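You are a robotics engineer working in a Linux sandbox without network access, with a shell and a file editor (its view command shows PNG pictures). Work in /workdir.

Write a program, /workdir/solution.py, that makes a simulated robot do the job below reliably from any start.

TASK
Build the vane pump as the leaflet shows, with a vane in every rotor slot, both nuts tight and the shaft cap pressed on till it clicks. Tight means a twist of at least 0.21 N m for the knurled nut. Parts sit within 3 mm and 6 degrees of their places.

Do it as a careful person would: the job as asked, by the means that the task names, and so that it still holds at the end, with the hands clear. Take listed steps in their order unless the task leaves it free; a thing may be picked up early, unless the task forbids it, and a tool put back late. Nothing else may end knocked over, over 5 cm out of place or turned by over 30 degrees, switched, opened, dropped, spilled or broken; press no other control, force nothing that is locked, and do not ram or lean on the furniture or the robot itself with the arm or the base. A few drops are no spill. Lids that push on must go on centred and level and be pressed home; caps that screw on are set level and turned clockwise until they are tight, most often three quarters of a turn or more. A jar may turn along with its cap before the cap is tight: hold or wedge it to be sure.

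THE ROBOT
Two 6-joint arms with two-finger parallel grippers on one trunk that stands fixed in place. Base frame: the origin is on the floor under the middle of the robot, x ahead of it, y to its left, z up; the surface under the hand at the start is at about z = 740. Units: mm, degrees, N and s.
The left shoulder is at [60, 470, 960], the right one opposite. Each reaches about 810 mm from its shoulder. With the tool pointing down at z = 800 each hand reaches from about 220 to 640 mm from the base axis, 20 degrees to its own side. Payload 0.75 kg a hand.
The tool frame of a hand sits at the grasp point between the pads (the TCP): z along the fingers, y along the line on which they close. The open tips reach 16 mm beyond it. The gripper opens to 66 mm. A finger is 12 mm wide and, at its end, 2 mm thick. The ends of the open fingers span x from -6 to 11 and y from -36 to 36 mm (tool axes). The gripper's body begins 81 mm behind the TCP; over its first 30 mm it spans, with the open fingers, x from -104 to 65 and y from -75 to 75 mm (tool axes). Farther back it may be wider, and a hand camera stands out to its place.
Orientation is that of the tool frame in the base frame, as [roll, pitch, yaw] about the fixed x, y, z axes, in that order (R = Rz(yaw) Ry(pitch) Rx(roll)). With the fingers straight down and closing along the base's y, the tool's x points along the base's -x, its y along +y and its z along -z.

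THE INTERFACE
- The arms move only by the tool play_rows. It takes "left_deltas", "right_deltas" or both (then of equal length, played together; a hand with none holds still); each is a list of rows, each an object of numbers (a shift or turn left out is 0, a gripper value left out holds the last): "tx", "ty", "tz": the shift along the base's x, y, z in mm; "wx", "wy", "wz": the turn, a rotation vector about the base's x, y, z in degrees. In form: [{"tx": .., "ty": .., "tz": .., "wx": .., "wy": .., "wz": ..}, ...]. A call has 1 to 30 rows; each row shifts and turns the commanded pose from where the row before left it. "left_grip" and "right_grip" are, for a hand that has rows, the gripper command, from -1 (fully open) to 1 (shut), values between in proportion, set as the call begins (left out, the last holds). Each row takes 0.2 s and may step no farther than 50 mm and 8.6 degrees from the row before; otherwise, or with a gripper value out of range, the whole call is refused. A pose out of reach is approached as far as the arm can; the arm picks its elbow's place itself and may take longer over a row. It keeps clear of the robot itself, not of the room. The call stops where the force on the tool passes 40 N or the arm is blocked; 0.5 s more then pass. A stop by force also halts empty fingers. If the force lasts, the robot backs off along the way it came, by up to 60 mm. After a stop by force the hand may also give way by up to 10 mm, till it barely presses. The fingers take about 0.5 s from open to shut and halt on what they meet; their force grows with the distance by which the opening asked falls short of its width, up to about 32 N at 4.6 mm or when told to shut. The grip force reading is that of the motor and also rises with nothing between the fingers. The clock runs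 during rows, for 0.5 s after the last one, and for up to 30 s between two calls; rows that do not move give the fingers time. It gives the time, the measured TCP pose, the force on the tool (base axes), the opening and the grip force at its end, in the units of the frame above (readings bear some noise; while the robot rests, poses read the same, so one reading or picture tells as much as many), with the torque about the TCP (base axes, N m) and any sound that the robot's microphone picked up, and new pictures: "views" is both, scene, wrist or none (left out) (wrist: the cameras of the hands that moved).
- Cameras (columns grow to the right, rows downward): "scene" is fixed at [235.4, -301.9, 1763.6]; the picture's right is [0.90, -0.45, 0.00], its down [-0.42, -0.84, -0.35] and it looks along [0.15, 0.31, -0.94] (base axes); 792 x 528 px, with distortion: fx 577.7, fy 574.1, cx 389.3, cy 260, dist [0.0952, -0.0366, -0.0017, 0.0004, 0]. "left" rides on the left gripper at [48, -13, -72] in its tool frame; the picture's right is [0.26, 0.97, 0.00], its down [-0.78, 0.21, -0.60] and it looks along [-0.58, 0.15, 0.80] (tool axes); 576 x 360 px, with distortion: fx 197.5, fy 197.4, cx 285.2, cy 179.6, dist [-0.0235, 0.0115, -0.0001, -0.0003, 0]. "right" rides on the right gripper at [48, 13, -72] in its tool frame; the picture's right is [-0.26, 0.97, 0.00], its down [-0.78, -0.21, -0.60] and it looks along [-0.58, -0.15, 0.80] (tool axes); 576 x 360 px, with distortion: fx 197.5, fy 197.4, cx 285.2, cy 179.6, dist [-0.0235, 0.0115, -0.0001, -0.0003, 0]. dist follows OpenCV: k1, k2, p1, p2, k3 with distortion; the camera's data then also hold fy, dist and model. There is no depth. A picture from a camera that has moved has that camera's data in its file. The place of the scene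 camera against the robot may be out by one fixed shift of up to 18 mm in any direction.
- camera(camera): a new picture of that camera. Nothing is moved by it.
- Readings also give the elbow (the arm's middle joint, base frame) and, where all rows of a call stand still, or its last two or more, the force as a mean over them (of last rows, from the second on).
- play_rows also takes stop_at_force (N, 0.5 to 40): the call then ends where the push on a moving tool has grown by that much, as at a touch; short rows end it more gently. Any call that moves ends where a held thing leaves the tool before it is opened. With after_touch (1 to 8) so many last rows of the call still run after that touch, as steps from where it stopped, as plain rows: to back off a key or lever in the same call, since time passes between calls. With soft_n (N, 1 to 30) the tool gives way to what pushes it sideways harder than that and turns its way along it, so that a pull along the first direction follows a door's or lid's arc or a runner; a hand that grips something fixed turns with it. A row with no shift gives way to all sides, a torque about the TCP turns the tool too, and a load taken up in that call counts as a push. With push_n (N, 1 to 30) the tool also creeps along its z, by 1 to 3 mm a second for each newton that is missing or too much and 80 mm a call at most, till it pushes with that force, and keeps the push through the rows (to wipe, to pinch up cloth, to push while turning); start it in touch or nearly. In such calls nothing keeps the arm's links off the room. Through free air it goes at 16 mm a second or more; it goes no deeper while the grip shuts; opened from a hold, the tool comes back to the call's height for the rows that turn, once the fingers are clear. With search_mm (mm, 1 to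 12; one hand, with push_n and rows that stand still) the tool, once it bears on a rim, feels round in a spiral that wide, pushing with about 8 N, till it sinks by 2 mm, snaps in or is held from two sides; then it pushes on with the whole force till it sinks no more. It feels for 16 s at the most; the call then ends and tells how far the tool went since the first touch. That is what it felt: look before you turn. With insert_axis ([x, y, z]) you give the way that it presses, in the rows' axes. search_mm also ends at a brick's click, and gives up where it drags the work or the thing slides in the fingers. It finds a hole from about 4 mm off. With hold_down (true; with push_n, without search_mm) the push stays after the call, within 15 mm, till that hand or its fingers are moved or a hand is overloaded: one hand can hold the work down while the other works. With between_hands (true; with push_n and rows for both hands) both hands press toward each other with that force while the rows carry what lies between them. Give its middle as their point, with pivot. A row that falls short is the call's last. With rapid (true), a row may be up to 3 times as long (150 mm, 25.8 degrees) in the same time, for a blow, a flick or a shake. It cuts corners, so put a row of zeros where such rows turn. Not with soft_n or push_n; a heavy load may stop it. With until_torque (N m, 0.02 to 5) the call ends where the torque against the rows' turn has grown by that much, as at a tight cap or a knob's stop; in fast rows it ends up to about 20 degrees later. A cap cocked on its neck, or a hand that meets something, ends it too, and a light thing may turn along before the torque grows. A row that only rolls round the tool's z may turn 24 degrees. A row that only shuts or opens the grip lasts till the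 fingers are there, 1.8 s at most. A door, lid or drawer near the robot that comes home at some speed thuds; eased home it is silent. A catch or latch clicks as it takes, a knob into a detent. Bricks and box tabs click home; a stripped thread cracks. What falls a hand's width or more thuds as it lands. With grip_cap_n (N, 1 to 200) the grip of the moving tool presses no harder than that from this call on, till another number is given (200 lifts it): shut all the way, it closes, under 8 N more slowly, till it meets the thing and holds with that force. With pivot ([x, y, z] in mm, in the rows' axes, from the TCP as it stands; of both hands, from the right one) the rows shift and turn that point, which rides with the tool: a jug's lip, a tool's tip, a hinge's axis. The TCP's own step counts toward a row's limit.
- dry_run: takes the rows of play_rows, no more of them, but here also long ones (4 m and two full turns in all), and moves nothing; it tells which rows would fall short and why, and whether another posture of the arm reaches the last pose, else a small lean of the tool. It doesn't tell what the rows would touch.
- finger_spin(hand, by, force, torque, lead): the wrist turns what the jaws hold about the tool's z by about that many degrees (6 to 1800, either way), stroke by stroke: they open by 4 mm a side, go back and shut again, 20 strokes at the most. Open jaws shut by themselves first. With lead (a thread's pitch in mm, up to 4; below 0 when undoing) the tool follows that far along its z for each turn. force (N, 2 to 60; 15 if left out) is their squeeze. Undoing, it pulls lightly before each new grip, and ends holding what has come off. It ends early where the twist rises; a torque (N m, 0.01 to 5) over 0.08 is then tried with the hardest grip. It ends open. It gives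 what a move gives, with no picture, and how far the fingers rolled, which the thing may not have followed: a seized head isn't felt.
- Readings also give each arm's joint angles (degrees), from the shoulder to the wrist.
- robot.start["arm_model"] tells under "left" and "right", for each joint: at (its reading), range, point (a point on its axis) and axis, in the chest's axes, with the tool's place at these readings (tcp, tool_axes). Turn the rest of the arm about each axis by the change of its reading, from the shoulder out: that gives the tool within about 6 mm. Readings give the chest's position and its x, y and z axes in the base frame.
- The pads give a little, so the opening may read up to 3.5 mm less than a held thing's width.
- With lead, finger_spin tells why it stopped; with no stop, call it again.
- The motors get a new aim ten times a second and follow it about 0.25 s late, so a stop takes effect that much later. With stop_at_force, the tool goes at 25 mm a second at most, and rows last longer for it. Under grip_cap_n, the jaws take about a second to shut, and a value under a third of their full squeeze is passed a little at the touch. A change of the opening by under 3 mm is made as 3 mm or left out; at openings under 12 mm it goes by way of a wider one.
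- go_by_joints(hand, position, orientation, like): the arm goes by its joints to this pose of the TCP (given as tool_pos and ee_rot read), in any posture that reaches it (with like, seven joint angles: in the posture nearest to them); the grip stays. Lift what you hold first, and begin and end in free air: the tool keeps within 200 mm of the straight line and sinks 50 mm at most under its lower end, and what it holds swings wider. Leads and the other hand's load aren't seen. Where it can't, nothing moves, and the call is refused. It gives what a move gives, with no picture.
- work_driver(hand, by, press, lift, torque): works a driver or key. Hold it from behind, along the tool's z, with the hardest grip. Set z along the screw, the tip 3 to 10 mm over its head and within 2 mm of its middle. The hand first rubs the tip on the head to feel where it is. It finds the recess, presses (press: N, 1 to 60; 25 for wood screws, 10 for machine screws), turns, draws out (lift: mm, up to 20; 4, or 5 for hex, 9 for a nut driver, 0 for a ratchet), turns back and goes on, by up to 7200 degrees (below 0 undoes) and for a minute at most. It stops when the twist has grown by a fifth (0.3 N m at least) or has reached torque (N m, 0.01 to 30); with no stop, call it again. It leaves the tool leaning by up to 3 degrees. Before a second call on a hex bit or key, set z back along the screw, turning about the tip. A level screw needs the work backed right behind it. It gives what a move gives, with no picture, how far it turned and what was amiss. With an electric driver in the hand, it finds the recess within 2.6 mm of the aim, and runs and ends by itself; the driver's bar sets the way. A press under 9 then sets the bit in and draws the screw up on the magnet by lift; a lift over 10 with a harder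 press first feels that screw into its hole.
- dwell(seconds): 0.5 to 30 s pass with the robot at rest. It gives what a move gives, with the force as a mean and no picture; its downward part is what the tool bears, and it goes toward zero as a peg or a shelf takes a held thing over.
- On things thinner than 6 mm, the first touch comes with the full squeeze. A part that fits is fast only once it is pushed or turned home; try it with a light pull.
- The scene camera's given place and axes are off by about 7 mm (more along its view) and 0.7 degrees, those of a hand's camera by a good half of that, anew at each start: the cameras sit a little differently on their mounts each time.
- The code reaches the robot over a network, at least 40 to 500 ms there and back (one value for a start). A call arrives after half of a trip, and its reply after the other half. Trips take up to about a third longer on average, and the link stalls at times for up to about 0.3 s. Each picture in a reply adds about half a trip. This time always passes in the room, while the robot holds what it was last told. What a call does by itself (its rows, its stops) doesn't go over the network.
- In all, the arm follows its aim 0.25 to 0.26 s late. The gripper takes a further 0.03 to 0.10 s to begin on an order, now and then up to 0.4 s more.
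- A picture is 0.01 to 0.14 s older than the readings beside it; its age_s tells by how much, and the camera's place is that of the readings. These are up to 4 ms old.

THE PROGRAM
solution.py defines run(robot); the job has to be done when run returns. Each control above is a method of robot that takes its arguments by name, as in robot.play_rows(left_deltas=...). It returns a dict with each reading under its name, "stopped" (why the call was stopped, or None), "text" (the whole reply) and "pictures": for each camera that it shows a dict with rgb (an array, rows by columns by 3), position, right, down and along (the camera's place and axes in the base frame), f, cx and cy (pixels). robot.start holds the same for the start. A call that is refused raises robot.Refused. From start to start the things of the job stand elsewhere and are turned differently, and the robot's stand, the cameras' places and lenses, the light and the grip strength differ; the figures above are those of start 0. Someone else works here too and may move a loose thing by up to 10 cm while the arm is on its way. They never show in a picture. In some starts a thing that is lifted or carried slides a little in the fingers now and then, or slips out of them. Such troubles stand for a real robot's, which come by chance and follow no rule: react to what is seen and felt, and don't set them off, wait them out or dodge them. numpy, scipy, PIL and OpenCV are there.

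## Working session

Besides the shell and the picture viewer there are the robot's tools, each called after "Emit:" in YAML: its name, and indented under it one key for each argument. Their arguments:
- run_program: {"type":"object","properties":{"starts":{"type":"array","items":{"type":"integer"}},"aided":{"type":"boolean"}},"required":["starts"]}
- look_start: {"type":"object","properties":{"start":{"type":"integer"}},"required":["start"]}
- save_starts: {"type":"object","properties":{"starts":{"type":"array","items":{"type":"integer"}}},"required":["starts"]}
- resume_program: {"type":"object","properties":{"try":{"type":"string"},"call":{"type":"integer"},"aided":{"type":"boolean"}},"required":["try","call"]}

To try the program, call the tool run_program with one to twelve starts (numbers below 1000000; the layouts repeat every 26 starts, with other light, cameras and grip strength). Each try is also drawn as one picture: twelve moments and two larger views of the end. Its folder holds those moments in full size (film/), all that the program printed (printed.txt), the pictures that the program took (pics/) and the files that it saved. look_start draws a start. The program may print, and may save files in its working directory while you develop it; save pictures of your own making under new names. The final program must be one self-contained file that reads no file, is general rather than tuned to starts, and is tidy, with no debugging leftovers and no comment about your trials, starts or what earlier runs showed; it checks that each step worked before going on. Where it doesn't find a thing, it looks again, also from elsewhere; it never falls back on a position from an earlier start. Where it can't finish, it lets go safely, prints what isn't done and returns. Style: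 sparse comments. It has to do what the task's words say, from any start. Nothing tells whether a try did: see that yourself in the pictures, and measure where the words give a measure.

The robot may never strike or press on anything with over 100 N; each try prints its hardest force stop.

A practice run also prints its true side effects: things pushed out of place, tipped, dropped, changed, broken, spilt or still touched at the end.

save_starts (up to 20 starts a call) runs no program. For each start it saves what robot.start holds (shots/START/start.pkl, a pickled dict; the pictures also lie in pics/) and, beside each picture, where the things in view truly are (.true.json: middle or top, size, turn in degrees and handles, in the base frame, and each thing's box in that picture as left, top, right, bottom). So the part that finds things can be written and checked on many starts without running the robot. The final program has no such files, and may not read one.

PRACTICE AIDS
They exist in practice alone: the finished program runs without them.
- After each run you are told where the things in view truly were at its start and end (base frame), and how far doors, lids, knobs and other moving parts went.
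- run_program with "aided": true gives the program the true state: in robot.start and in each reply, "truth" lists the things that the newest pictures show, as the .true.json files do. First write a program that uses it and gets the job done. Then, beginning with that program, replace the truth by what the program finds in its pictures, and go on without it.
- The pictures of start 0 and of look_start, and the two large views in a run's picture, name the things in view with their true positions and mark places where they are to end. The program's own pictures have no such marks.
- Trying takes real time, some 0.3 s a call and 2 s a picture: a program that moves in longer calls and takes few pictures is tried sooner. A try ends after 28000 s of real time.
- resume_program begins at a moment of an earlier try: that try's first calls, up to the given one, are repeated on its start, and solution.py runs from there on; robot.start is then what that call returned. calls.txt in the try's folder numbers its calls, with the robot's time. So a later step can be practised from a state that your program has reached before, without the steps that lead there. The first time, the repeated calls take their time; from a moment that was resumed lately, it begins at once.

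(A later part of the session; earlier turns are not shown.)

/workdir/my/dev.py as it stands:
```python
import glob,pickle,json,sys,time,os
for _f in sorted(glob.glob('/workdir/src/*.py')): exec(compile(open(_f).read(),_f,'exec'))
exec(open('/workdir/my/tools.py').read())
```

```bash
cd /workdir; cat /tmp/w/d1.py; cat my/x15.py; cat my/build.sh; cat src/c_parts.py
```

```text
exec(open('/tmp/w/z.py').read())
log=lambda *a:print(*a)
c=reload('046_start227',8)[0]
print([(nm(t),S(t.middle(),0)) for t in c.world.known() if not t.parent])
b=c.base.middle()
c.ring.put(None,flat(b[0]+86,b[1]+114,TABLE,151),np.zeros(6))
P=frame((b[0]+90,b[1]+59,760),rz(-63)@ry(17))@frame(-4*UP)
c.bronze.put(None,P,np.zeros(6));c.bronze.fell=True
t=time.time();print(c.least_pick(c.bronze,P),time.time()-t)
s=c.slides(c.bronze);print([('%.1f'%a,S(e[:3,3],0)) for a,e in s],time.time()-t)
c.make_room=lambda *a:1/0
try: c.drag(c.bronze,np.inf)
except ZeroDivisionError: print(time.time()-t)
rng=np.random.default_rng(START+1000)
_recover=Fitter.recover
def recover(c,t):
    _recover(c,t);log('PRINT FOUND',t.known,S(t.middle(),0),'t%d'%tilt_of(t.pose()),true_of(t.kind.name,t.middle()))
Fitter.recover=recover
def toss(c,arm,seat):
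    t=arm.load;goal=c.above(arm,seat,seat.entries[0]+HOVER);b=c.base.middle()
    if rng.random()<.6:
        for _ in range(60):
            p=np.r_[b[:2]+(rng.uniform(55,110),rng.uniform(-20,120)),rng.uniform(830,870)]
            pose=flat(*p,yaw_of(seat.pose())+rng.uniform(-40,40))@inv(t.M)
            if strain(inverse(arm.name,pose))<2 and hand_body(OPEN,t).clearance(pose[None],c.room())[0]>8 and c.get_to(arm,pose): break
    else:
        c.make_room(arm,[goal])
        corners=find_way(arm,goal,c.room()+arm_body(c.other(arm)))
        if corners is not None:
            path=joint_path(corners);arm.follow(path[:max(1,int(rng.uniform(.3,.95)*len(path)))])
    log('PRINT TOSS',t.kind.name,S(t.middle(),0));arm.grip(arm.hold.width+14,3);arm.grip(0,4);raise Trouble('tossed')
def run(robot):
    c=Builder(Spy(robot));done=set()
    def step(t):
        arm,seat=c.fetch(t,c.seats[t])
        if t not in done: done.add(t);toss(c,arm,seat)
        log('PRINT GOT',t.kind.name,'held t%d'%tilt_of(t.pose()),true_of(t.kind.name,t.middle()));c.put_away(arm)
    try:
        c.survey();mark(c,'survey')
        for k in range(3):
            t=[c.bronze,c.ring,c.steel,c.cover][(k+START)%4]
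            try: c.do(t.kind.name,step,t)
            except Exception:
                log('PRINT FAILED',t.kind.name);log(traceback.format_exc())
                if any(a.load for a in c.arms.values()): break
            mark(c,'t%d'%k)
    except Exception: log(traceback.format_exc())
    mark(c,'end')
#!/bin/bash
# build.sh [experiment file]: dev build with hooks; no argument: the clean program
cd /workdir
if [ -z "$1" ]; then cat src/*.py | grep -v '^ *log(' > solution.py; else cat src/*.py my/hooks.py "$1" > solution.py; fi
python -c "import ast;ast.parse(open('/workdir/solution.py').read())"
# ---------------------------------------------------------------- the things of the job

STUDS = ((35, 13), (-35, -13))
DOWELS = ((-35, 13), (35, -13))
STUD_TOP = 61.0
BODY_TOP = TABLE + 62
OPEN = 66.0
UPRIGHT = np.eye(4)


class Hold:
    """A way to take a thing that lies in a rest: across width, at x along it, with the fingertips down to height.

    A spare hold only serves to move the thing to a handier place."""

    def __init__(self, width, height, azimuths=(0,), curved=False, x=0.0, tilts=(-40, 65), roll=0, price=0.0,
                 spare=False, rest=UPRIGHT):
        self.width, self.height, self.azimuths, self.curved = width, height, np.array(azimuths), curved
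        self.x, self.tilts, self.roll, self.price, self.spare, self.rest = x, tilts, roll, price, spare, rest
        self.wide = min(width + (12 if x else 18), OPEN)
        self.loose = min(width + (7 if curved or width > 20 else 4.5), OPEN)

    def suits(self, pose):
        return abs(tilt_of(pose) - tilt_of(self.rest)) < 45


class Kind:
    """A kind of thing. Its frame stands at the middle of its foot; spots are points of its colour.

    It looks the same turned by period (0: round). Its rests are the ways it can lie, upright first."""

    def __init__(self, name, shape, colour, spots, period, weight=0.0, *holds):
        self.name, self.shape, self.colour, self.period = name, shape, colour, period
        self.spots, self.weight, self.holds = np.array(spots, float), weight, holds
        self.rests = list({rest.tobytes(): rest for rest in [UPRIGHT] + [hold.rest for hold in holds]}.values())
        self.low, self.high = shape.skin.min(0), shape.skin.max(0)
        self.height = self.high[2]
        self.middle = (self.low + self.high) / 2
        self.radius = norm(self.high - self.middle)
        self.slant = max(3, 100 / self.radius)
        self.edge_colour = colour if colour == 'brown' else None

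    def attitude(self, pose):
        """Which of its own directions is up at a pose, with those that look alike taken as one."""
        x, y, z = pose[2, :3]
        return np.array([abs(x), abs(y), z]) if self.period == 180 else np.array([np.hypot(x, y), 0, z])

    def level(self, pose, height):
        """The nearest pose in which it rests on level ground at a height."""
        rest = min(self.rests, key=lambda r: norm(self.attitude(r) - self.attitude(pose)))
        return flat(*xf(pose, self.middle)[:2], height, heading(pose[:3, :3] @ rest[0, :3])) @ rest

    def depth(self, hold):
        """How far the fingertips reach down past the top."""
        return xf(hold.rest, self.shape.skin)[:, 2].max() - hold.height


def grid(xs, ys, zs):
    return list(itertools.product(xs, ys, zs))


def plate(height, bevel, bore=None, ports=False):
    s = Shape().block(48, 29, 15.5, 0, height, bevel=bevel)
    for z in (0, height):
        for stud, dowel in zip(STUDS, DOWELS):
            s.arc(stud, 4.4, z).arc(dowel, 3.2, z)
        if bore:
            s.arc((0, 0), bore[0], z, r2=bore[1])
        for x, y, _ in grid((-15, 15), (-8.8, 8.8), [0] * ports):
            s.arc((x, y), 2.2, z)
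    return s


def body():
    s = Shape().block(48, 29, 15.5, -10.5, 0, edges='ts', bevel=0.2).block(47, 28, 15, -47, -10.5, edges='')
    s.block(87.3, 57.2, 4.5, -62, -47, edges='t').block(71, 25, 10, -47, -38, edges='').arc((0, 0), 7.1, 0)
    for stud, dowel, side in zip(STUDS, DOWELS, (1, -1)):
        s.rod(3.8, 0, STUD_TOP - 1.5, stud, 's').rod(2.75, STUD_TOP - 1.5, STUD_TOP, stud, 't').arc(dowel, 3.05, 0)
        s.block(11, 5, 0, -35, -13, (19 * side, -34), edges='')
        s.path([(19.1 * side + 9.5 * np.cos(a), -39.7, 9.5 * np.sin(a) - 24.1) for a in np.arange(0, 361, 15) * DEG])
        s.path([(x * side, -29.1, z) for x, z in zip((10.8, 27.1, 27.1, 10.8, 10.8), (-2.8, -2.8, -10.4, -10.4, -2.8))])
    return s


def rotor():
    s = Shape().rod(21.5, 0, 22, edges='s', bevel=0.3)
    for k in range(6):
        M = flat(yaw=60 * k)
        s.arc((0, 0), 21.2, 21.7, 60 * k + 8, 60 * k + 52).arc((0, 0), 21.2, 0.3, 60 * k + 7, 60 * k + 53)
        s.path(xf(M, [(21, 2.5, 21.7), (9.5, 2.5, 21.7), (9.5, -2.5, 21.7), (21, -2.5, 21.7)]))
        s.path(xf(M, [(6.4, 3.6, 21.7), (6.4, -3.6, 21.7)]))
        for side in (2.3, -2.3):
            s.path(xf(M, [(21.4, side, 1), (21.4, side, 21)]))
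    return s


def shaft():
    s = Shape().rod(5.1, 0, 13, edges='bs').rod(7, 13, 30, bevel=0.3).rod(6.7, 30, 52, edges='s')
    return s.rod(5.8, 52, 94, edges='ts', bevel=0.5)


def board():
    s = Shape().block(124, 98, 0, 0, 10)
    for x in (-89, -41, 41, 89):
        s.block(4, 90, 0, 10, 18, (x, 0), edges='t')
    return s


def tray():
    s = Shape().block(110, 64.3, 5.5, 0, 26, (0, -0.7), bevel=0.3)
    return s.arc((-90, 39), 4, 26).arc((-50, 39), 4, 26).arc((0, 39), 8, 26)


def leaflet():
    corners = [(x, y, z) for x, z in ((0, 0), (149, 257)) for y in (-210, 210)]
    s = Shape().path([corners[k] for k in (0, 1, 3, 2, 0)]).hull(corners + [(200, -210, 0), (200, 210, 0)])
    s.skin = np.vstack([s.skin, s.P[::4]])
    return s


def stand():
    """The robot's own stand, which the hands have to keep clear of."""
    s = Shape().block(190, 650, 0, TABLE, 850, (-8, 0), edges='')
    s.skin = np.array(grid([182], range(-650, 651, 15), [850]), float)
    return s.rod(70, TABLE, 1010, (60, 470), '').rod(70, TABLE, 1010, (60, -470), '')


def round_holds(width, height):
    return [Hold(width, height, curved=True, roll=roll, price=abs(roll) / 12, spare=bool(roll))
            for roll in (0, 8, -8, 15, -15)]


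def lying(length, radius, yaw=0):
    """The rest of a thing that lies with its top toward x and its axis at the height radius."""
    return frame((-length / 2, 0, radius), ry(90) @ rz(yaw))


def side_hold(width, height, x, *rest, **more):
    return Hold(width, height, (0, 180), x=x, rest=lying(*rest), **more)


def tumbled_holds(width, x, length):
    return (side_hold(width, width / 2 - 6.5, x, length, width / 2, curved=True, spare=True),
            Hold(width, 2, curved=True, spare=True, rest=frame(UP * length, rx(180))))


def plate_holds(low, height, boss=0.0):
    """Across the width of a plate that lies upright, stands on an end or lies upside down."""
    return (Hold(58, low), side_hold(58, 41.4, low + 6.6 - height / 2, height, 48, spare=True),
            Hold(58, low + boss, spare=True, rest=frame(UP * height, ry(180))))


def plate_spots(z):
    return grid((-40, -24, 0, 24, 40), (-22, 22), [z]) + grid((-42, -28, 28, 42), [0], [z])


BASE = Kind('pump body', body(), 'dark',
            grid((-75, -40, 0, 40, 75), (-51, 49), [-47]) + grid((-80, 80), (-30, 0, 30), [-47]), 180)
TRAY = Kind('tray', tray(), 'blue', grid(range(-100, 101, 40), (-56, -20, 10, 56), [26]), 360)
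BOARD = Kind('board', board(), 'wood', grid((-114, -65, -15, 15, 65, 114), (-92, -50, 0, 50, 92), [10]), 180)
LEAFLET = Kind('leaflet', leaflet(), 'paper',
               [(0.58 * z, y, z) for z in (8, 60, 120, 180) for y in range(-195, 196, 65)], 360)
PIN = Kind('dowel pin', Shape().rod(3, 0, 56, bevel=0.35), 'metal', grid([0], [0], range(4, 56, 6)), 0, 0.1,
           Hold(6, 45, curved=True), side_hold(6, 0.4, 15, 56, 3, curved=True))
SHAFT = Kind('shaft', shaft(), 'metal', grid([0], [0], range(5, 94, 7)), 60, 0.8,
             Hold(11.6, 70, range(0, 60, 10), True), side_hold(11.6, 1, 15, 94, 7, curved=True))
ROTOR = Kind('rotor', rotor(), 'metal', [rz(30 + 60 * k) @ (15, 0, 22) for k in range(6)], 60, 2.2,
             Hold(43, 10, (-10, 0, 10), True), tumbled_holds(43, 2, 22)[0])
VANE = Kind('vane', Shape().block(5.8, 2.1, 0, 0, 22, bevel=0.25), 'brown', grid((-3, 3), [0], (4, 11, 18)), 180, 0.0,
            Hold(4.2, 14), Hold(4.2, 16, (0, 180), x=4, price=0.4), Hold(11.6, 15, (90,), price=0.3),
            side_hold(11.6, 0.4, 4, 22, 2.1, 90, spare=True), side_hold(4.2, 2, 4, 22, 5.8, spare=True),
            Hold(22, 0.4, (90, -90), price=1, spare=True, rest=lying(22, 2.1, 90)))
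BRONZE = Kind('bronze plate', plate(8, 0.3, (7.5, 7.5), True), 'bronze', plate_spots(8), 180, 3.4, *plate_holds(1, 8))
RING = Kind('cam ring', plate(22, 0.3, (25.7, 22.6)), 'iron', grid((-42, -30, 30, 42), (-21, 0, 21), [22]), 180, 5.2,
            *plate_holds(8, 22), Hold(24, 12, (90, -90), x=36, tilts=(-25, 35), price=1.5, spare=True))
STEEL = Kind('steel plate', plate(8, 0.3, (6.5, 6.5), True), 'grey', plate_spots(8), 180, 3.1, *plate_holds(1, 8))
COVER = Kind('cover', plate(13, 0.6).rod(14.3, 13, 18.5, bevel=0.3).arc((0, 0), 5.9, 18.5), 'pale',
             plate_spots(13), 180, 2.0, *plate_holds(2.5, 18.5, 5.5),
             Hold(28.6, 13, range(0, 180, 20), True, tilts=(-30, 40), price=1.0, spare=True))
NUT = Kind('nut', Shape().rod(14, 10, 22, bevel=0.6).rod(8.7, 0, 10, edges='bs').arc((0, 0), 4.1, 22), 'brass',
           grid((-8, 8), (-8, 8), [17]) + [(0, 0, 12)], 0, 0.5, *round_holds(28, 11.5), *tumbled_holds(28, 5, 22))
CAP = Kind('cap', Shape().rod(9, 0, 16, bevel=0.6).arc((0, 0), 5.9, 0), 'red', grid((-4, 4), (-4, 4), [10]), 0, 0.0,
           *round_holds(18, 5), *tumbled_holds(18, 1, 16))
RING.rests.append(frame((0, 11, 29), rx(90)))
COVER.rests.append(frame((0, 9, 29), rx(90)))
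HOLDERS, PLATES, SLENDER = (BASE, TRAY, BOARD), (BRONZE, RING, STEEL, COVER), (PIN, SHAFT)
SMALL = (PIN, SHAFT, ROTOR, VANE, NUT, CAP)

TRAY_PLACES = ([(PIN, flat(x, 39, 10)) for x in (-90, -50)] + [(SHAFT, flat(0, 39, 4)), (ROTOR, flat(70, 33, 26))]
               + [(VANE, flat(x, -43, 19, 90)) for x in range(-90, 91, 36)])
BOARD_PLACES = [(BRONZE, flat(65, -52, 18)), (STEEL, flat(65, 52, 18))]

# Colours as middle and spread of log(red / green), log(blue / green) and log(green).
TABLE_TINT, TABLE_SHADE = (-0.29, -0.23), 4.9
COLOURS = {
    'blue': ((-0.42, 0.58, 4.4), (0.3, 0.25, 1.0)),
    'wood': ((0.3, -0.52, 4.8), (0.14, 0.25, 0.7)),
    'bronze': ((0.4, -0.8, 4.7), (0.17, 0.33, 0.8)),
    'brown': ((0.5, -0.4, 4.0), (0.24, 0.4, 0.9)),
    'brass': ((0.12, -0.9, 4.9), (0.14, 0.32, 0.8)),
    'red': ((1.1, -0.1, 4.1), (0.42, 0.25, 0.9)),
    'dark': ((0.0, 0.02, 3.5), (0.16, 0.16, 0.6)),
    'iron': ((-0.02, 0.02, 3.9), (0.16, 0.16, 0.7)),
    'grey': ((0.0, 0.02, 4.7), (0.12, 0.15, 0.55)),
    'pale': ((0.0, -0.03, 5.2), (0.1, 0.14, 0.45)),
    'paper': ((0.02, -0.08, 5.3), (0.1, 0.13, 0.4)),
    'metal': ((-0.05, -0.03, 4.8), (0.16, 0.16, 0.8)),
}

# ---------------------------------------------------------------- the hand, in its tool frame

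PINCH = np.array([3.1, 0.0, 12.0])
CAMERA = {'right': frame((48.3, 12.8, -72.3), Rotation.from_matrix(
    [[-0.2561, -0.7757, -0.5768], [0.9667, -0.2056, -0.1527], [0, -0.5967, 0.8025]]).as_matrix())}
CAMERA['left'] = np.diag([1, -1, 1, 1]) @ CAMERA['right'] @ np.diag([-1, 1, 1, 1])


@functools.lru_cache(None)
def hand_shape(opening):
    s = Shape()
    for side in (1, -1):
        def finger(points):
            return (np.array(points, float) + (0, opening / 2, 0)) * (1, side, 1)
        s.path(finger([(8.6, 3.3, 14.0), (17.7, 23.4, -32.0)])).path(finger([(-2.6, 0.2, 13.9), (-25.7, 6.7, -50.2)]))
        s.path(finger([(7.2, -0.05, 16.3), (-0.8, -0.05, 16.3)]))
        waist = grid((19.4, -22.3), (5.7, 27.2), [-40.5])
        tip = grid((8.1, -1.8), (0, 2.1), [16.3])
        s.hull(finger(np.vstack(np.linspace(tip, waist, 17))))
        knuckle = ((29, -44), (36, -56), (35, -72), (20, -84), (-32, -65), (-28, -84))
        s.hull(finger(waist + [(x, y, z) for x, z in knuckle for y in (6, 32)]))
    s.hull(grid((-34, 27), (-77, 77), (-79, -130))).hull(grid((30, 68), (-25, 25), (-70, -102)))
    return s.hull(grid((-109, -30), (-30, 30), (-80, -160))).hull(grid((-40, 40), (-40, 40), (-130, -230)))
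```

```bash
cd /workdir; ls runs/053_start1033 runs/053_start1033/film; cat runs/053_start1033/printed.txt | tail -30; ls runs/053_start1033/pics | tail -30; cat /tmp/w/z.py; cat my/pp.py
```

```text
runs/053_start1033:
calls.txt
film
film.png
pics
printed.txt
solution.py

runs/053_start1033/film:
00_0s.png
01_24s.png
02_46s.png
03_64s.png
04_91s.png
05_117s.png
06_139s.png
07_177s.png
08_223s.png
09_299s.png
10_361s.png
11_444s.png
fitting the bronze plate: the left hand was stopped on its way
fitting the bronze plate: no hand can take the bronze plate to its place
fitting the bronze plate: no hand can take the bronze plate to its place
fitting the bronze plate: no hand can take the bronze plate to its place
fitting the bronze plate: no hand can take the bronze plate to its place
fitting the bronze plate: no hand can take the bronze plate to its place
fitting the bronze plate: given up
Not done: fitting the bronze plate, fitting the shaft, fitting the rotor, fitting the cam ring, fitting vane 1, fitting vane 2, fitting vane 3, fitting vane 4, fitting vane 5, fitting vane 6, squaring the rotor, fitting the steel plate, fitting the cover, tightening nut 1, tightening nut 2, pressing the cap on
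199_left.json
199_left.png
201_left.json
201_left.png
203_left.json
203_left.png
206_left.json
206_left.png
208_left.json
208_left.png
210_left.json
210_left.png
212_left.json
212_left.png
214_left.json
214_left.png
217_left.json
217_left.png
219_left.json
219_left.png
221_left.json
221_left.png
223_left.json
223_left.png
226_left.json
226_left.png
228_left.json
228_left.png
230_left.json
230_left.png
exec(open('/workdir/my/dev.py').read())
exec(open('/workdir/my/hooks.py').read())
class Refused(Exception): pass
def reload(run,n):
    st,pics,T,focus=pickle.load(open(f'/workdir/runs/{run}/st/{n:03d}.pkl','rb'));c=loads(st);P={}
    for h,(p,q,o) in pics.items():
        P[c.arms[h]]={**p,'rgb':cv2.imdecode(p['rgb'],1)};c.arms[h].hand.read(q,o)
    if not hasattr(c,'gains'): c.gains=dict(scene=1,left=1,right=1)
    c.snap=lambda *a:P
    return c,list(P),[c.world.things[i] for i in focus],T
def redo(run,n):
    c,arms,focus,T=reload(run,n);_look(c,arms,*focus);return c,arms
def zoom(c,a,things,size=640,**k):
    v=c.views[a];S_=c.world.sights(v,a.hand.camera,things)
    return overlay(v,[si.project(c.world.relative(a.hand.camera,t)[0])[0] for t,si in S_.items()],size=size,dot=4,gamma=.65,**k)
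import cv2,sys,numpy as np
run,cols,sc=sys.argv[1],int(sys.argv[2]),float(sys.argv[3])
ims=[]
for f in sys.argv[4:]:
    n={'l':'left','r':'right','s':'scene'}[f[-1]]
    im=cv2.resize(cv2.imread('runs/%s/pics/%03d_%s.png'%(run,int(f[:-1]),n)),(576,360))
    im=cv2.resize(im,None,fx=sc,fy=sc,interpolation=cv2.INTER_AREA);cv2.putText(im,f,(5,16),0,.5,(255,255,0),1);ims.append(im)
while len(ims)%cols: ims.append(ims[0]*0)
cv2.imwrite('my/a.png',np.vstack([np.hstack(ims[i:i+cols]) for i in range(0,len(ims),cols)]))
```

```bash
cd /workdir; cat src/i_cell.py
```

```text
# ---------------------------------------------------------------- the robot in its room

TABLE_AREA, LEAFLET_AREA = (225, 790, -600, 640), (560, 900, -350, 350)
LEANS = {**dict.fromkeys(PLATES, (9, 9)), **dict.fromkeys((NUT, CAP, ROTOR), (2, 3))}
FIRM, TUMBLED = (0.3, 0.15), (4, 10)
LOOKOUTS = np.array(grid((350, 560), range(-450, 500, 225), [TABLE + 10]))
LEVELS = (0, 10, 15, 18, 26)
FINGER_TONES = (62, 110)
IN_PLACE = (0.2, 0.2, 0.05, 0.3, 0.3, 0.5)


def area_round(point, reach):
    return max(point[0] - reach, TABLE_AREA[0]), point[0] + reach, point[1] - reach, point[1] + reach


class Cell:
    def __init__(self, robot):
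        self.robot, self.world = robot, World()
        self.arms = {name: Arm(self, name) for name in SIDES}
        self.clicked = False
        self.take(robot.start)
        self.base, self.tray, self.board, self.leaflet, self.ring, self.cover, self.cap, *self.nuts = (
            Thing(self.world, kind) for kind in (BASE, TRAY, BOARD, LEAFLET, RING, COVER, CAP, NUT, NUT))
        *self.pins, self.shaft, self.rotor = (Thing(self.world, kind) for kind, _ in TRAY_PLACES[:4])
        self.vanes = [Thing(self.world, VANE) for _ in range(6)]
        self.bronze, self.steel = (Thing(self.world, kind) for kind, _ in BOARD_PLACES)
        self.views, self.gains = {}, {name: exposure(picture) for name, picture in robot.start['pictures'].items()}

    def take(self, reply):
        for arm in self.arms.values():
            arm.take(reply)
        heard = ' '.join(line for line in reply.get('text', '').split('\n') if line.startswith('heard'))
        self.clicked |= 'snap' in heard or 'click' in heard
        return reply

    def other(self, arm):
        return self.arms['left' if arm.name == 'right' else 'right']

    def room(self, *without):
        without += tuple(arm.load for arm in self.arms.values())
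        return STAND + Body([(t.kind.shape, t.pose()) for t in self.world.known() if t not in without])

    def snap(self, *arms):
        reply = self.take(self.robot.play_rows(views='wrist', **{arm.name + '_deltas': [{}] for arm in arms}))
        return {arm: reply['pictures'].get(arm.name) or self.robot.camera(camera=arm.name)['pictures'][arm.name]
                for arm in arms}

    def look(self, arms, *focus, jolt=1.0):
        """Takes pictures with the hands' cameras and fits the things in focus, the loads and what lies near."""
        for t in self.world.things:
            t.score = t.size = 0.0
        loads = [arm.load for arm in self.arms.values() if arm.load]
        for load in loads:
            load.doubt(pinch_doubt(load.M, 0.2 * jolt, 0.6 * jolt))
        for arm, picture in self.snap(*arms).items():
            self.views[arm] = View(picture, self.gains[arm.name])
        for arm in arms:
            self.fit_view(arm, [t.root() for t in focus], loads)

    def fit_view(self, arm, focus, loads):
        view, camera = self.views[arm], arm.hand.camera
        rays = {t: camera.pose()[:3, 3] - t.middle() for t in self.world.known()
                if t.root() is t and t is not self.leaflet and t not in focus + loads}
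        near = [t for t, ray in rays.items() if norm(ray) < min(180 + t.kind.radius, 2.2 * ray[2])]
        for lead in sorted(dict.fromkeys(focus + loads), key=lambda t: t.parent is not arm.hand):
            if lead in loads:
                self.world.observe(view, camera, [lead], 0.36 if lead.size < 10 else 0.45,
                                   lambda: lead.doubt(pinch_doubt(lead.M, 3, 7, lead.parent.opening)),
                                   possible=functools.partial(self.may_hold, lead))
            else:
                wideners = [arm.hand.loosen] + [arm.hand.unlearn] * (lead is self.base)
                self.world.observe(view, camera, self.world.group(lead), 0.4, *wideners)
        for lead in near:
            self.world.observe(view, camera, self.world.group(lead), 0.62)

    def may_hold(self, load, pose):
        """Whether a load may have slid to a pose: it is still between the pads, and its own hand's picture agrees."""
        hand, kind = load.parent, load.kind
        shots = [(self.views[self.arms[hand.name]], inv(hand.camera.pose()), self.world.solids_but(hand.camera, kind))]
        new, old = (fit_shots(kind, M, shots, (0.7, 1))[1] for M in (pose, load.pose()))
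        pinch = xf(inv(pose) @ hand.pose(), PINCH)
        log('   slid?', S(local_delta(load.pose(), pose)), '%.2f %.2f' % (new, old), '%.1f' % min(s.distance(pinch) for s in kind.shape.solids))
        return new > old - 0.1 and min(s.distance(pinch) for s in kind.shape.solids) < 5

    def go(self, arm, goal):
        """Takes a hand to goal by a clear way, if there is one."""
        other = arm_body(self.other(arm))
        free = hand_body(max(arm.hand.opening, arm.asked), arm.load).clearance(goal[None], other)[0] > 2
        if free and arm.burden(arm.hand.joints()) > HEAVY + 10 and (corners := tuck(arm, self.room() + other)):
            arm.follow(joint_path(corners))
        corners = find_way(arm, goal, self.room() + other) if free else None
        if corners is None:
            return False
        if arm.follow(joint_path(corners))['stopped']:
            raise Trouble(f'the {arm.name} hand was stopped on its way')
        if norm(delta(arm.pose(), goal)[:3]) > 4:
            arm.settle(arm.aim)
        return norm(delta(arm.pose(), goal)[:3]) < 30

    def go_home(self, arm):
        return self.go(arm, home_pose(arm.name))

    def get_to(self, arm, goal):
        """Takes a hand to goal, sending the other one home if it is in the way."""
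        if self.go(arm, goal):
            return True
        other = self.other(arm)
        return (self.go_home(other) or self.go_home(arm) and self.go_home(other)) and self.go(arm, goal)

    def travel(self, arm, goal):
        if not self.get_to(arm, goal):
            raise Trouble(f'the {arm.name} hand finds no clear way')

    def make_room(self, arm, poses):
        other = self.other(arm)
        if hand_body(OPEN, arm.load).clearance(np.array(poses), arm_body(other)).min() < 2:
            self.go_home(other)

    def calibrate(self, arm):
        """Fits a hand's camera to its fingers at two openings, against another background if need be."""
        done = 0
        for pose in (home_pose(arm.name), moved(home_pose(arm.name), (60, 0, -40, 0, 15, 0))):
            arm.jump(pose)
            for opening in (OPEN, 22, 44, 56, 32):
                if done < 2:
                    arm.grip(opening, 4)
                    view = View(self.snap(arm)[arm], self.gains[arm.name], FINGER_TONES)
                    done += self.world.calibrate(view, arm.hand)
            arm.grip(OPEN)
            if done:
                return
        raise Trouble(f'the {arm.name} camera does not show its fingers')

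    def ground(self, points):
        """The height of what lies uppermost at points of the table."""
        heights = TABLE + np.arange(125)
        columns = (points * (1, 1, 0))[:, None] + np.outer(heights, UP)
        inside = np.any([s.distance(columns) < 0.1 for s in self.room().solids if s.radius > 32], 0)
        return np.where(inside, heights, TABLE).max(-1)

    def sightings(self, view, camera, thing, area, lean, anyhow=False):
        """Where a view may show a thing that stands on the table, or that lies anyhow on anything."""
        kind, thing.known = thing.kind, False
        twins = [t.middle() for t in self.world.known() if t.kind is kind and t.parent is not self.rotor
                 or kind in (RING, COVER) and t.parent is self.board]
        margin = 25 if kind.colour == 'metal' else 45 * (kind in PLATES and thing.fell)

        def likely(pose):
            middle = xf(pose, kind.middle)
            if any(norm((middle - twin)[:2]) < kind.high[0] + 6 for twin in twins):
                return False
            x, y, _ = xf(inv(self.leaflet.pose()), middle)
            if kind.holds and self.leaflet.known and abs(y) < 212 and x > -margin:
                return False
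            if len(levels) == 1:
                return True
            under = self.ground(xf(pose, kind.spots)) - xf(pose, kind.shape.skin)[:, 2].min()
            return under.min() < 4 and under.max() > -4

        levels = [BODY_TOP if kind is BASE else TABLE + 7 if kind in PLATES else TABLE]
        if anyhow and (kind in SMALL or kind in PLATES and thing.fell):
            levels = [*(TABLE + np.array(LEVELS)), *self.ground(self.base.pose()[None, :3, 3])]
        rests = [flat(z=z) @ rest for z in levels for rest in (kind.rests if thing.fell else kind.rests[:1])]
        return self.world.find(view, camera, kind, rests, area, lean, likely)

    def seek(self, view, camera, thing, area=TABLE_AREA, least=0.5, anyhow=False):
        """Looks for a thing in a view, and enters it."""
        kind, lean = thing.kind, LEANS.get(thing.kind, FIRM)
        found = self.sightings(view, camera, thing, area, lean, anyhow)
        if not found or found[0][0] < least:
            return False
        score, pose, level = found[0]
        if kind in HOLDERS and yaw_of(pose) > 0:
            pose, level = pose @ flat(yaw=180), level @ flat(yaw=180)
        self.world.enter(view, camera, thing, (score, pose, level), lean)
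        contents = {TRAY: zip(self.pins + [self.shaft, self.rotor] + self.vanes, TRAY_PLACES),
                    BOARD: zip((self.bronze, self.steel), BOARD_PLACES)}
        for part, (_, M) in contents.get(kind, ()):
            if not part.seen:
                part.put(thing, M, IN_PLACE)
        return True

    def inspect(self, arm, target, distance, apart=None):
        """Brings a hand's camera to look down on target, from another side than apart; False if it has no such view."""
        views, room = viewpoints(arm.name, target, (distance, distance + 40), (50, 65, 80), (14,)), self.room()
        q, eyes = inverse(arm.name, views), views[:, :3, 3] + views[:, :3, :3] @ CAMERA[arm.name][:3, 3]
        cost = strain(q) + np.nan_to_num(np.abs(q - arm.hand.joints())).max(1) / 100 + 0.6 * views[:, 2, 2]
        if apart is not None:
            alike = (eyes - target) @ (apart - target) / norm(eyes - target, axis=1) / norm(apart - target)
            cost += 8 * np.maximum(alike - 0.6, 0)
        order = np.argsort(cost)[:min((cost < np.inf).sum(), 50)]
        if len(order):
            screens = [s for s in room.solids if s.distance(target) > 0]
            marks = target + np.array(grid((-7, 0, 7), (-7, 0, 7), [1]))
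            cost[order] += 2 * crowding(hand_body(OPEN, arm.load).clearance(views[order], room), 20, FAR)
            cost[order] += [3 * hidden(screens, eyes[i], marks).mean() for i in order]
        return any(cost[i] < np.inf and self.get_to(arm, views[i]) for i in sorted(order, key=lambda i: cost[i])[:3])

    def nearest(self, point):
        return self.arms['left' if point[1] > 0 else 'right']

    def look_at(self, point, distance, *focus, apart=None):
        """Looks down on a point with the nearer hand that can, and returns that hand."""
        distance += 0 if self.base.known and self.tray.known else 70
        for arm in self.nearest(point), self.other(self.nearest(point)):
            if not arm.load and self.inspect(arm, point, distance, apart):
                self.look([arm], *focus)
                return arm
        return None

    def looks_round(self, point, distance, *focus):
        """Looks at a point from one side and then from another; yields the hand that has looked."""
        eye = None
        for _ in range(2):
            if arm := self.look_at(point, distance, *focus, apart=eye):
                eye = arm.hand.camera.pose()[:3, 3]
                yield arm

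    def seek_near(self, arm, thing, point, reach, least):
        return self.seek(self.views[arm], arm.hand.camera, thing, area_round(point, reach), least, True)

    def identify(self, arm, thing):
        """Whether a loose plate is the one it is taken for; if the latest picture has another, that is entered."""
        alike = [t for t in (self.ring, self.steel, self.cover) if t.root() is not self.base]
        if thing not in alike or thing.parent:
            return True
        camera, pose = arm.hand.camera, thing.pose()
        shots = [(self.views[arm], inv(camera.pose()), self.world.solids_but(camera, BOARD, RING, STEEL, COVER))]
        fits = {t: fit_shots(t.kind, pose @ flat(z=thing.kind.spots[0, 2] - t.kind.spots[0, 2]), shots) for t in alike}
        other = max(alike, key=lambda t: fits[t][1])
        log('   identify', *['%s %.2f' % (nm(t), fits[t][1]) for t in alike])
        if fits[other][1] < max(fits[thing][1] + 0.1, 0.65):
            return True
        if not other.known or norm(other.middle() - thing.middle()) > 25:
            other.put(None, fits[other][2], np.zeros(6))
            other.unsettle(3, 5, 5, 3)
        thing.known = thing.seen = False
        return False

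    def borne_out(self, thing):
        """Looks at a thing from near, and forgets it if it is neither there nor close by."""
        point = thing.middle()
        thing.unsettle(3, 0, 0, 0)
        arm = self.look_at(point, 150 if thing.kind.holds else 230, thing)
        thing.known = bool(arm) and (thing.score > 0.48 or self.seek_near(arm, thing, point, 70, 0.58))
        return thing.known and self.identify(arm, thing)

    def overviews(self):
        """Pictures from the scene camera, with the arms parked so that each shows what the ones before hid."""
        eye, points = self.world.scene.pose()[:3, 3], np.array(grid(range(260, 700, 30), range(-500, 530, 30), [TABLE]))
        for _ in range(3):
            if len(points):
                for name, arm in self.arms.items():
                    self.go(arm, min(parks(name), key=lambda pose: shadow(name, pose, eye, points).sum()))
                points = points[np.any([shadow(name, arm.pose(), eye, points) for name, arm in self.arms.items()], 0)]
                yield View(self.robot.camera(camera='scene')['pictures']['scene'], self.gains['scene'])

    def pinpoint(self, thing, point):
        """Looks at a point from two sides, and enters a fallen thing in the pose that both pictures bear out best."""
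        kind, shots, guesses, room = thing.kind, [], [], self.room()
        for way, arm in zip((1, -1), self.looks_round(point, 140)):
            view, camera = self.views[arm], arm.hand.camera
            shots.append((view, inv(camera.pose()), self.world.solids_but(camera, BOARD)))
            found = self.sightings(view, camera, thing, area_round(point, 45), TUMBLED, True)
            guesses += [(pose, way) for _, pose, _ in found[:7]]
        body = Body([(kind.shape, np.eye(4))])
        fits = [fit_shots(kind, pose, shots[::way], spread) for pose, way in guesses for spread in ((9, 14), (3, 3))]
        log('   fits', *['%.0f/%.2f/t%.0f/%.0f' % (f[0], f[1], tilt_of(f[2]), body.clearance(f[2][None], room)[0]) for f in sorted(fits, key=lambda f: -f[0])[:5]])
        sunk = -12 if kind in PLATES else -5
        fits = [f for f in fits if f[1] > 0.5 and sunk < body.clearance(f[2][None], room)[0] < 7]
        if not fits:
            return False
        pose = max(fits, key=lambda f: f[0])[2]
        self.enter_fallen(thing, face_up(kind, pose, shots) if kind in PLATES else pose)
        self.world.observe(view, camera, [thing], 0.45)
        return self.identify(arm, thing)

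    def enter_fallen(self, thing, pose):
        """Enters a thing at a pose, level on its ground if it is nearly so; of like ends the handier is its top."""
        kind, point = thing.kind, xf(pose, thing.kind.middle)
        if kind in (PIN, VANE, ROTOR) and pose[:3, 2] @ (shoulder(self.nearest(point).name) - point + 1000 * UP) < 0:
            pose = pose @ frame(kind.height * UP, ry(180))
        if kind.period != 180 and abs(pose[2, 2]) < 0.7:
            pose = pose @ flat(yaw=heading(-pose[2, :2]))
        level = kind.level(pose, self.ground(xf(pose, kind.spots)).max())
        rests = norm(kind.attitude(level) - kind.attitude(pose)) < 0.15 and norm(xf(level, kind.middle) - point) < 4.5
        thing.put(None, level if rests else pose, np.zeros(6))
        thing.unsettle(*((3, 0.5, 0.7, 3) if rests else (3, 2, 3, 3)))

    def follow_up(self, view, camera, thing, area, least, tried):
        """Looks for a thing in a view and then from near; tried lists the places that proved wrong."""
        if not thing.fell or not thing.kind.holds:
            return self.seek(view, camera, thing, area, least, True) and self.borne_out(thing)
        most = len(tried) + 3
        for score, pose, _ in self.sightings(view, camera, thing, area, TUMBLED, True):
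            point = xf(pose, thing.kind.middle)
            if score > least - 0.13 and len(tried) < most and all(norm(point - p) > 22 for p in tried):
                tried.append(point)
                log('   try', S(point, 0), '%.2f' % score)
                if self.pinpoint(thing, point):
                    return True
        return False

    def seek_about(self, thing, point, distance, tried, apart=None):
        arm = self.look_at(point, distance, apart=apart)
        return arm and self.follow_up(self.views[arm], arm.hand.camera, thing, area_round(point, 160), 0.45, tried)

    def comb(self, things):
        """Looks over the table with the hands' cameras for those of some upright things that are missing."""
        for point in LOOKOUTS:
            missing = [t for t in things if not t.known]
            if missing and (arm := self.look_at(point, 210)):
                for thing in [t for t in missing if self.seek_near(arm, t, point, 160, 0.5 if t.kind.holds else 0.42)]:
                    self.borne_out(thing)
        return all(thing.known for thing in things)

    def locate(self, thing):
        """Finds a thing anew: round about where it was, then from the scene camera, then all over the table."""
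        holder, last, tried = thing.parent, [thing.middle()] if thing.seen else [], []
        if thing.known and holder in (self.tray, self.board):
            self.look_at(last[0], 220, holder)
            if holder.score < 0.4:
                self.locate(holder)
                self.look_at(thing.middle(), 180, thing)
            if thing.score > 0.48:
                return
        thing.known = False
        for point in last:
            point, camera = point * (1, 1, 0) + UP * (TABLE + 20), self.nearest(point).hand.camera
            if (self.seek_about(thing, point, 200, tried)
                    or self.seek_about(thing, point, 250, tried, camera.pose()[:3, 3])):
                return
        if any(self.follow_up(view, self.world.scene, thing, TABLE_AREA, 0.4, tried) for view in self.overviews()):
            return
        if not holder and not thing.fell and self.comb([thing]):
            return
        thing.fell = True
        for point in sorted(LOOKOUTS, key=lambda p: norm(p - last[0]) if last else 0):
            if self.seek_about(thing, point, 210, tried):
                return
        raise Lost(f'the {thing.kind.name} is nowhere to be seen')

    def oversee(self, things):
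        """Enters what the scene camera shows of some things."""
        for view in self.overviews():
            for thing in things:
                if not thing.known:
                    area = LEAFLET_AREA if thing is self.leaflet else TABLE_AREA
                    self.seek(view, self.world.scene, thing, area, 0.55 if thing.kind in LEANS else 0.4)
            if all(thing.known for thing in things):
                return

    def survey(self):
        self.world.scene.put(None, View(self.robot.start['pictures']['scene']).pose, (16, 16, 20, 0.7, 0.7, 0.7))
        for arm in self.arms.values():
            self.calibrate(arm)
        holders, loose = (self.tray, self.base, self.board), (self.cover, self.ring, self.cap, *self.nuts)
        self.oversee((self.leaflet, *holders))
        for thing in holders[::-1]:
            if thing.known:
                self.look_at(thing.middle(), 230, thing)
            if not thing.known or thing.score < 0.4:
                self.locate(thing)
        self.oversee(loose)
        for plate in (self.cover, self.ring):
            if plate.known:
                self.borne_out(plate)
        self.comb(loose)
        arm = self.other(self.nearest(self.base.middle()))
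        if self.inspect(arm, self.base.middle(), 200):
            self.look([arm], self.base)
```

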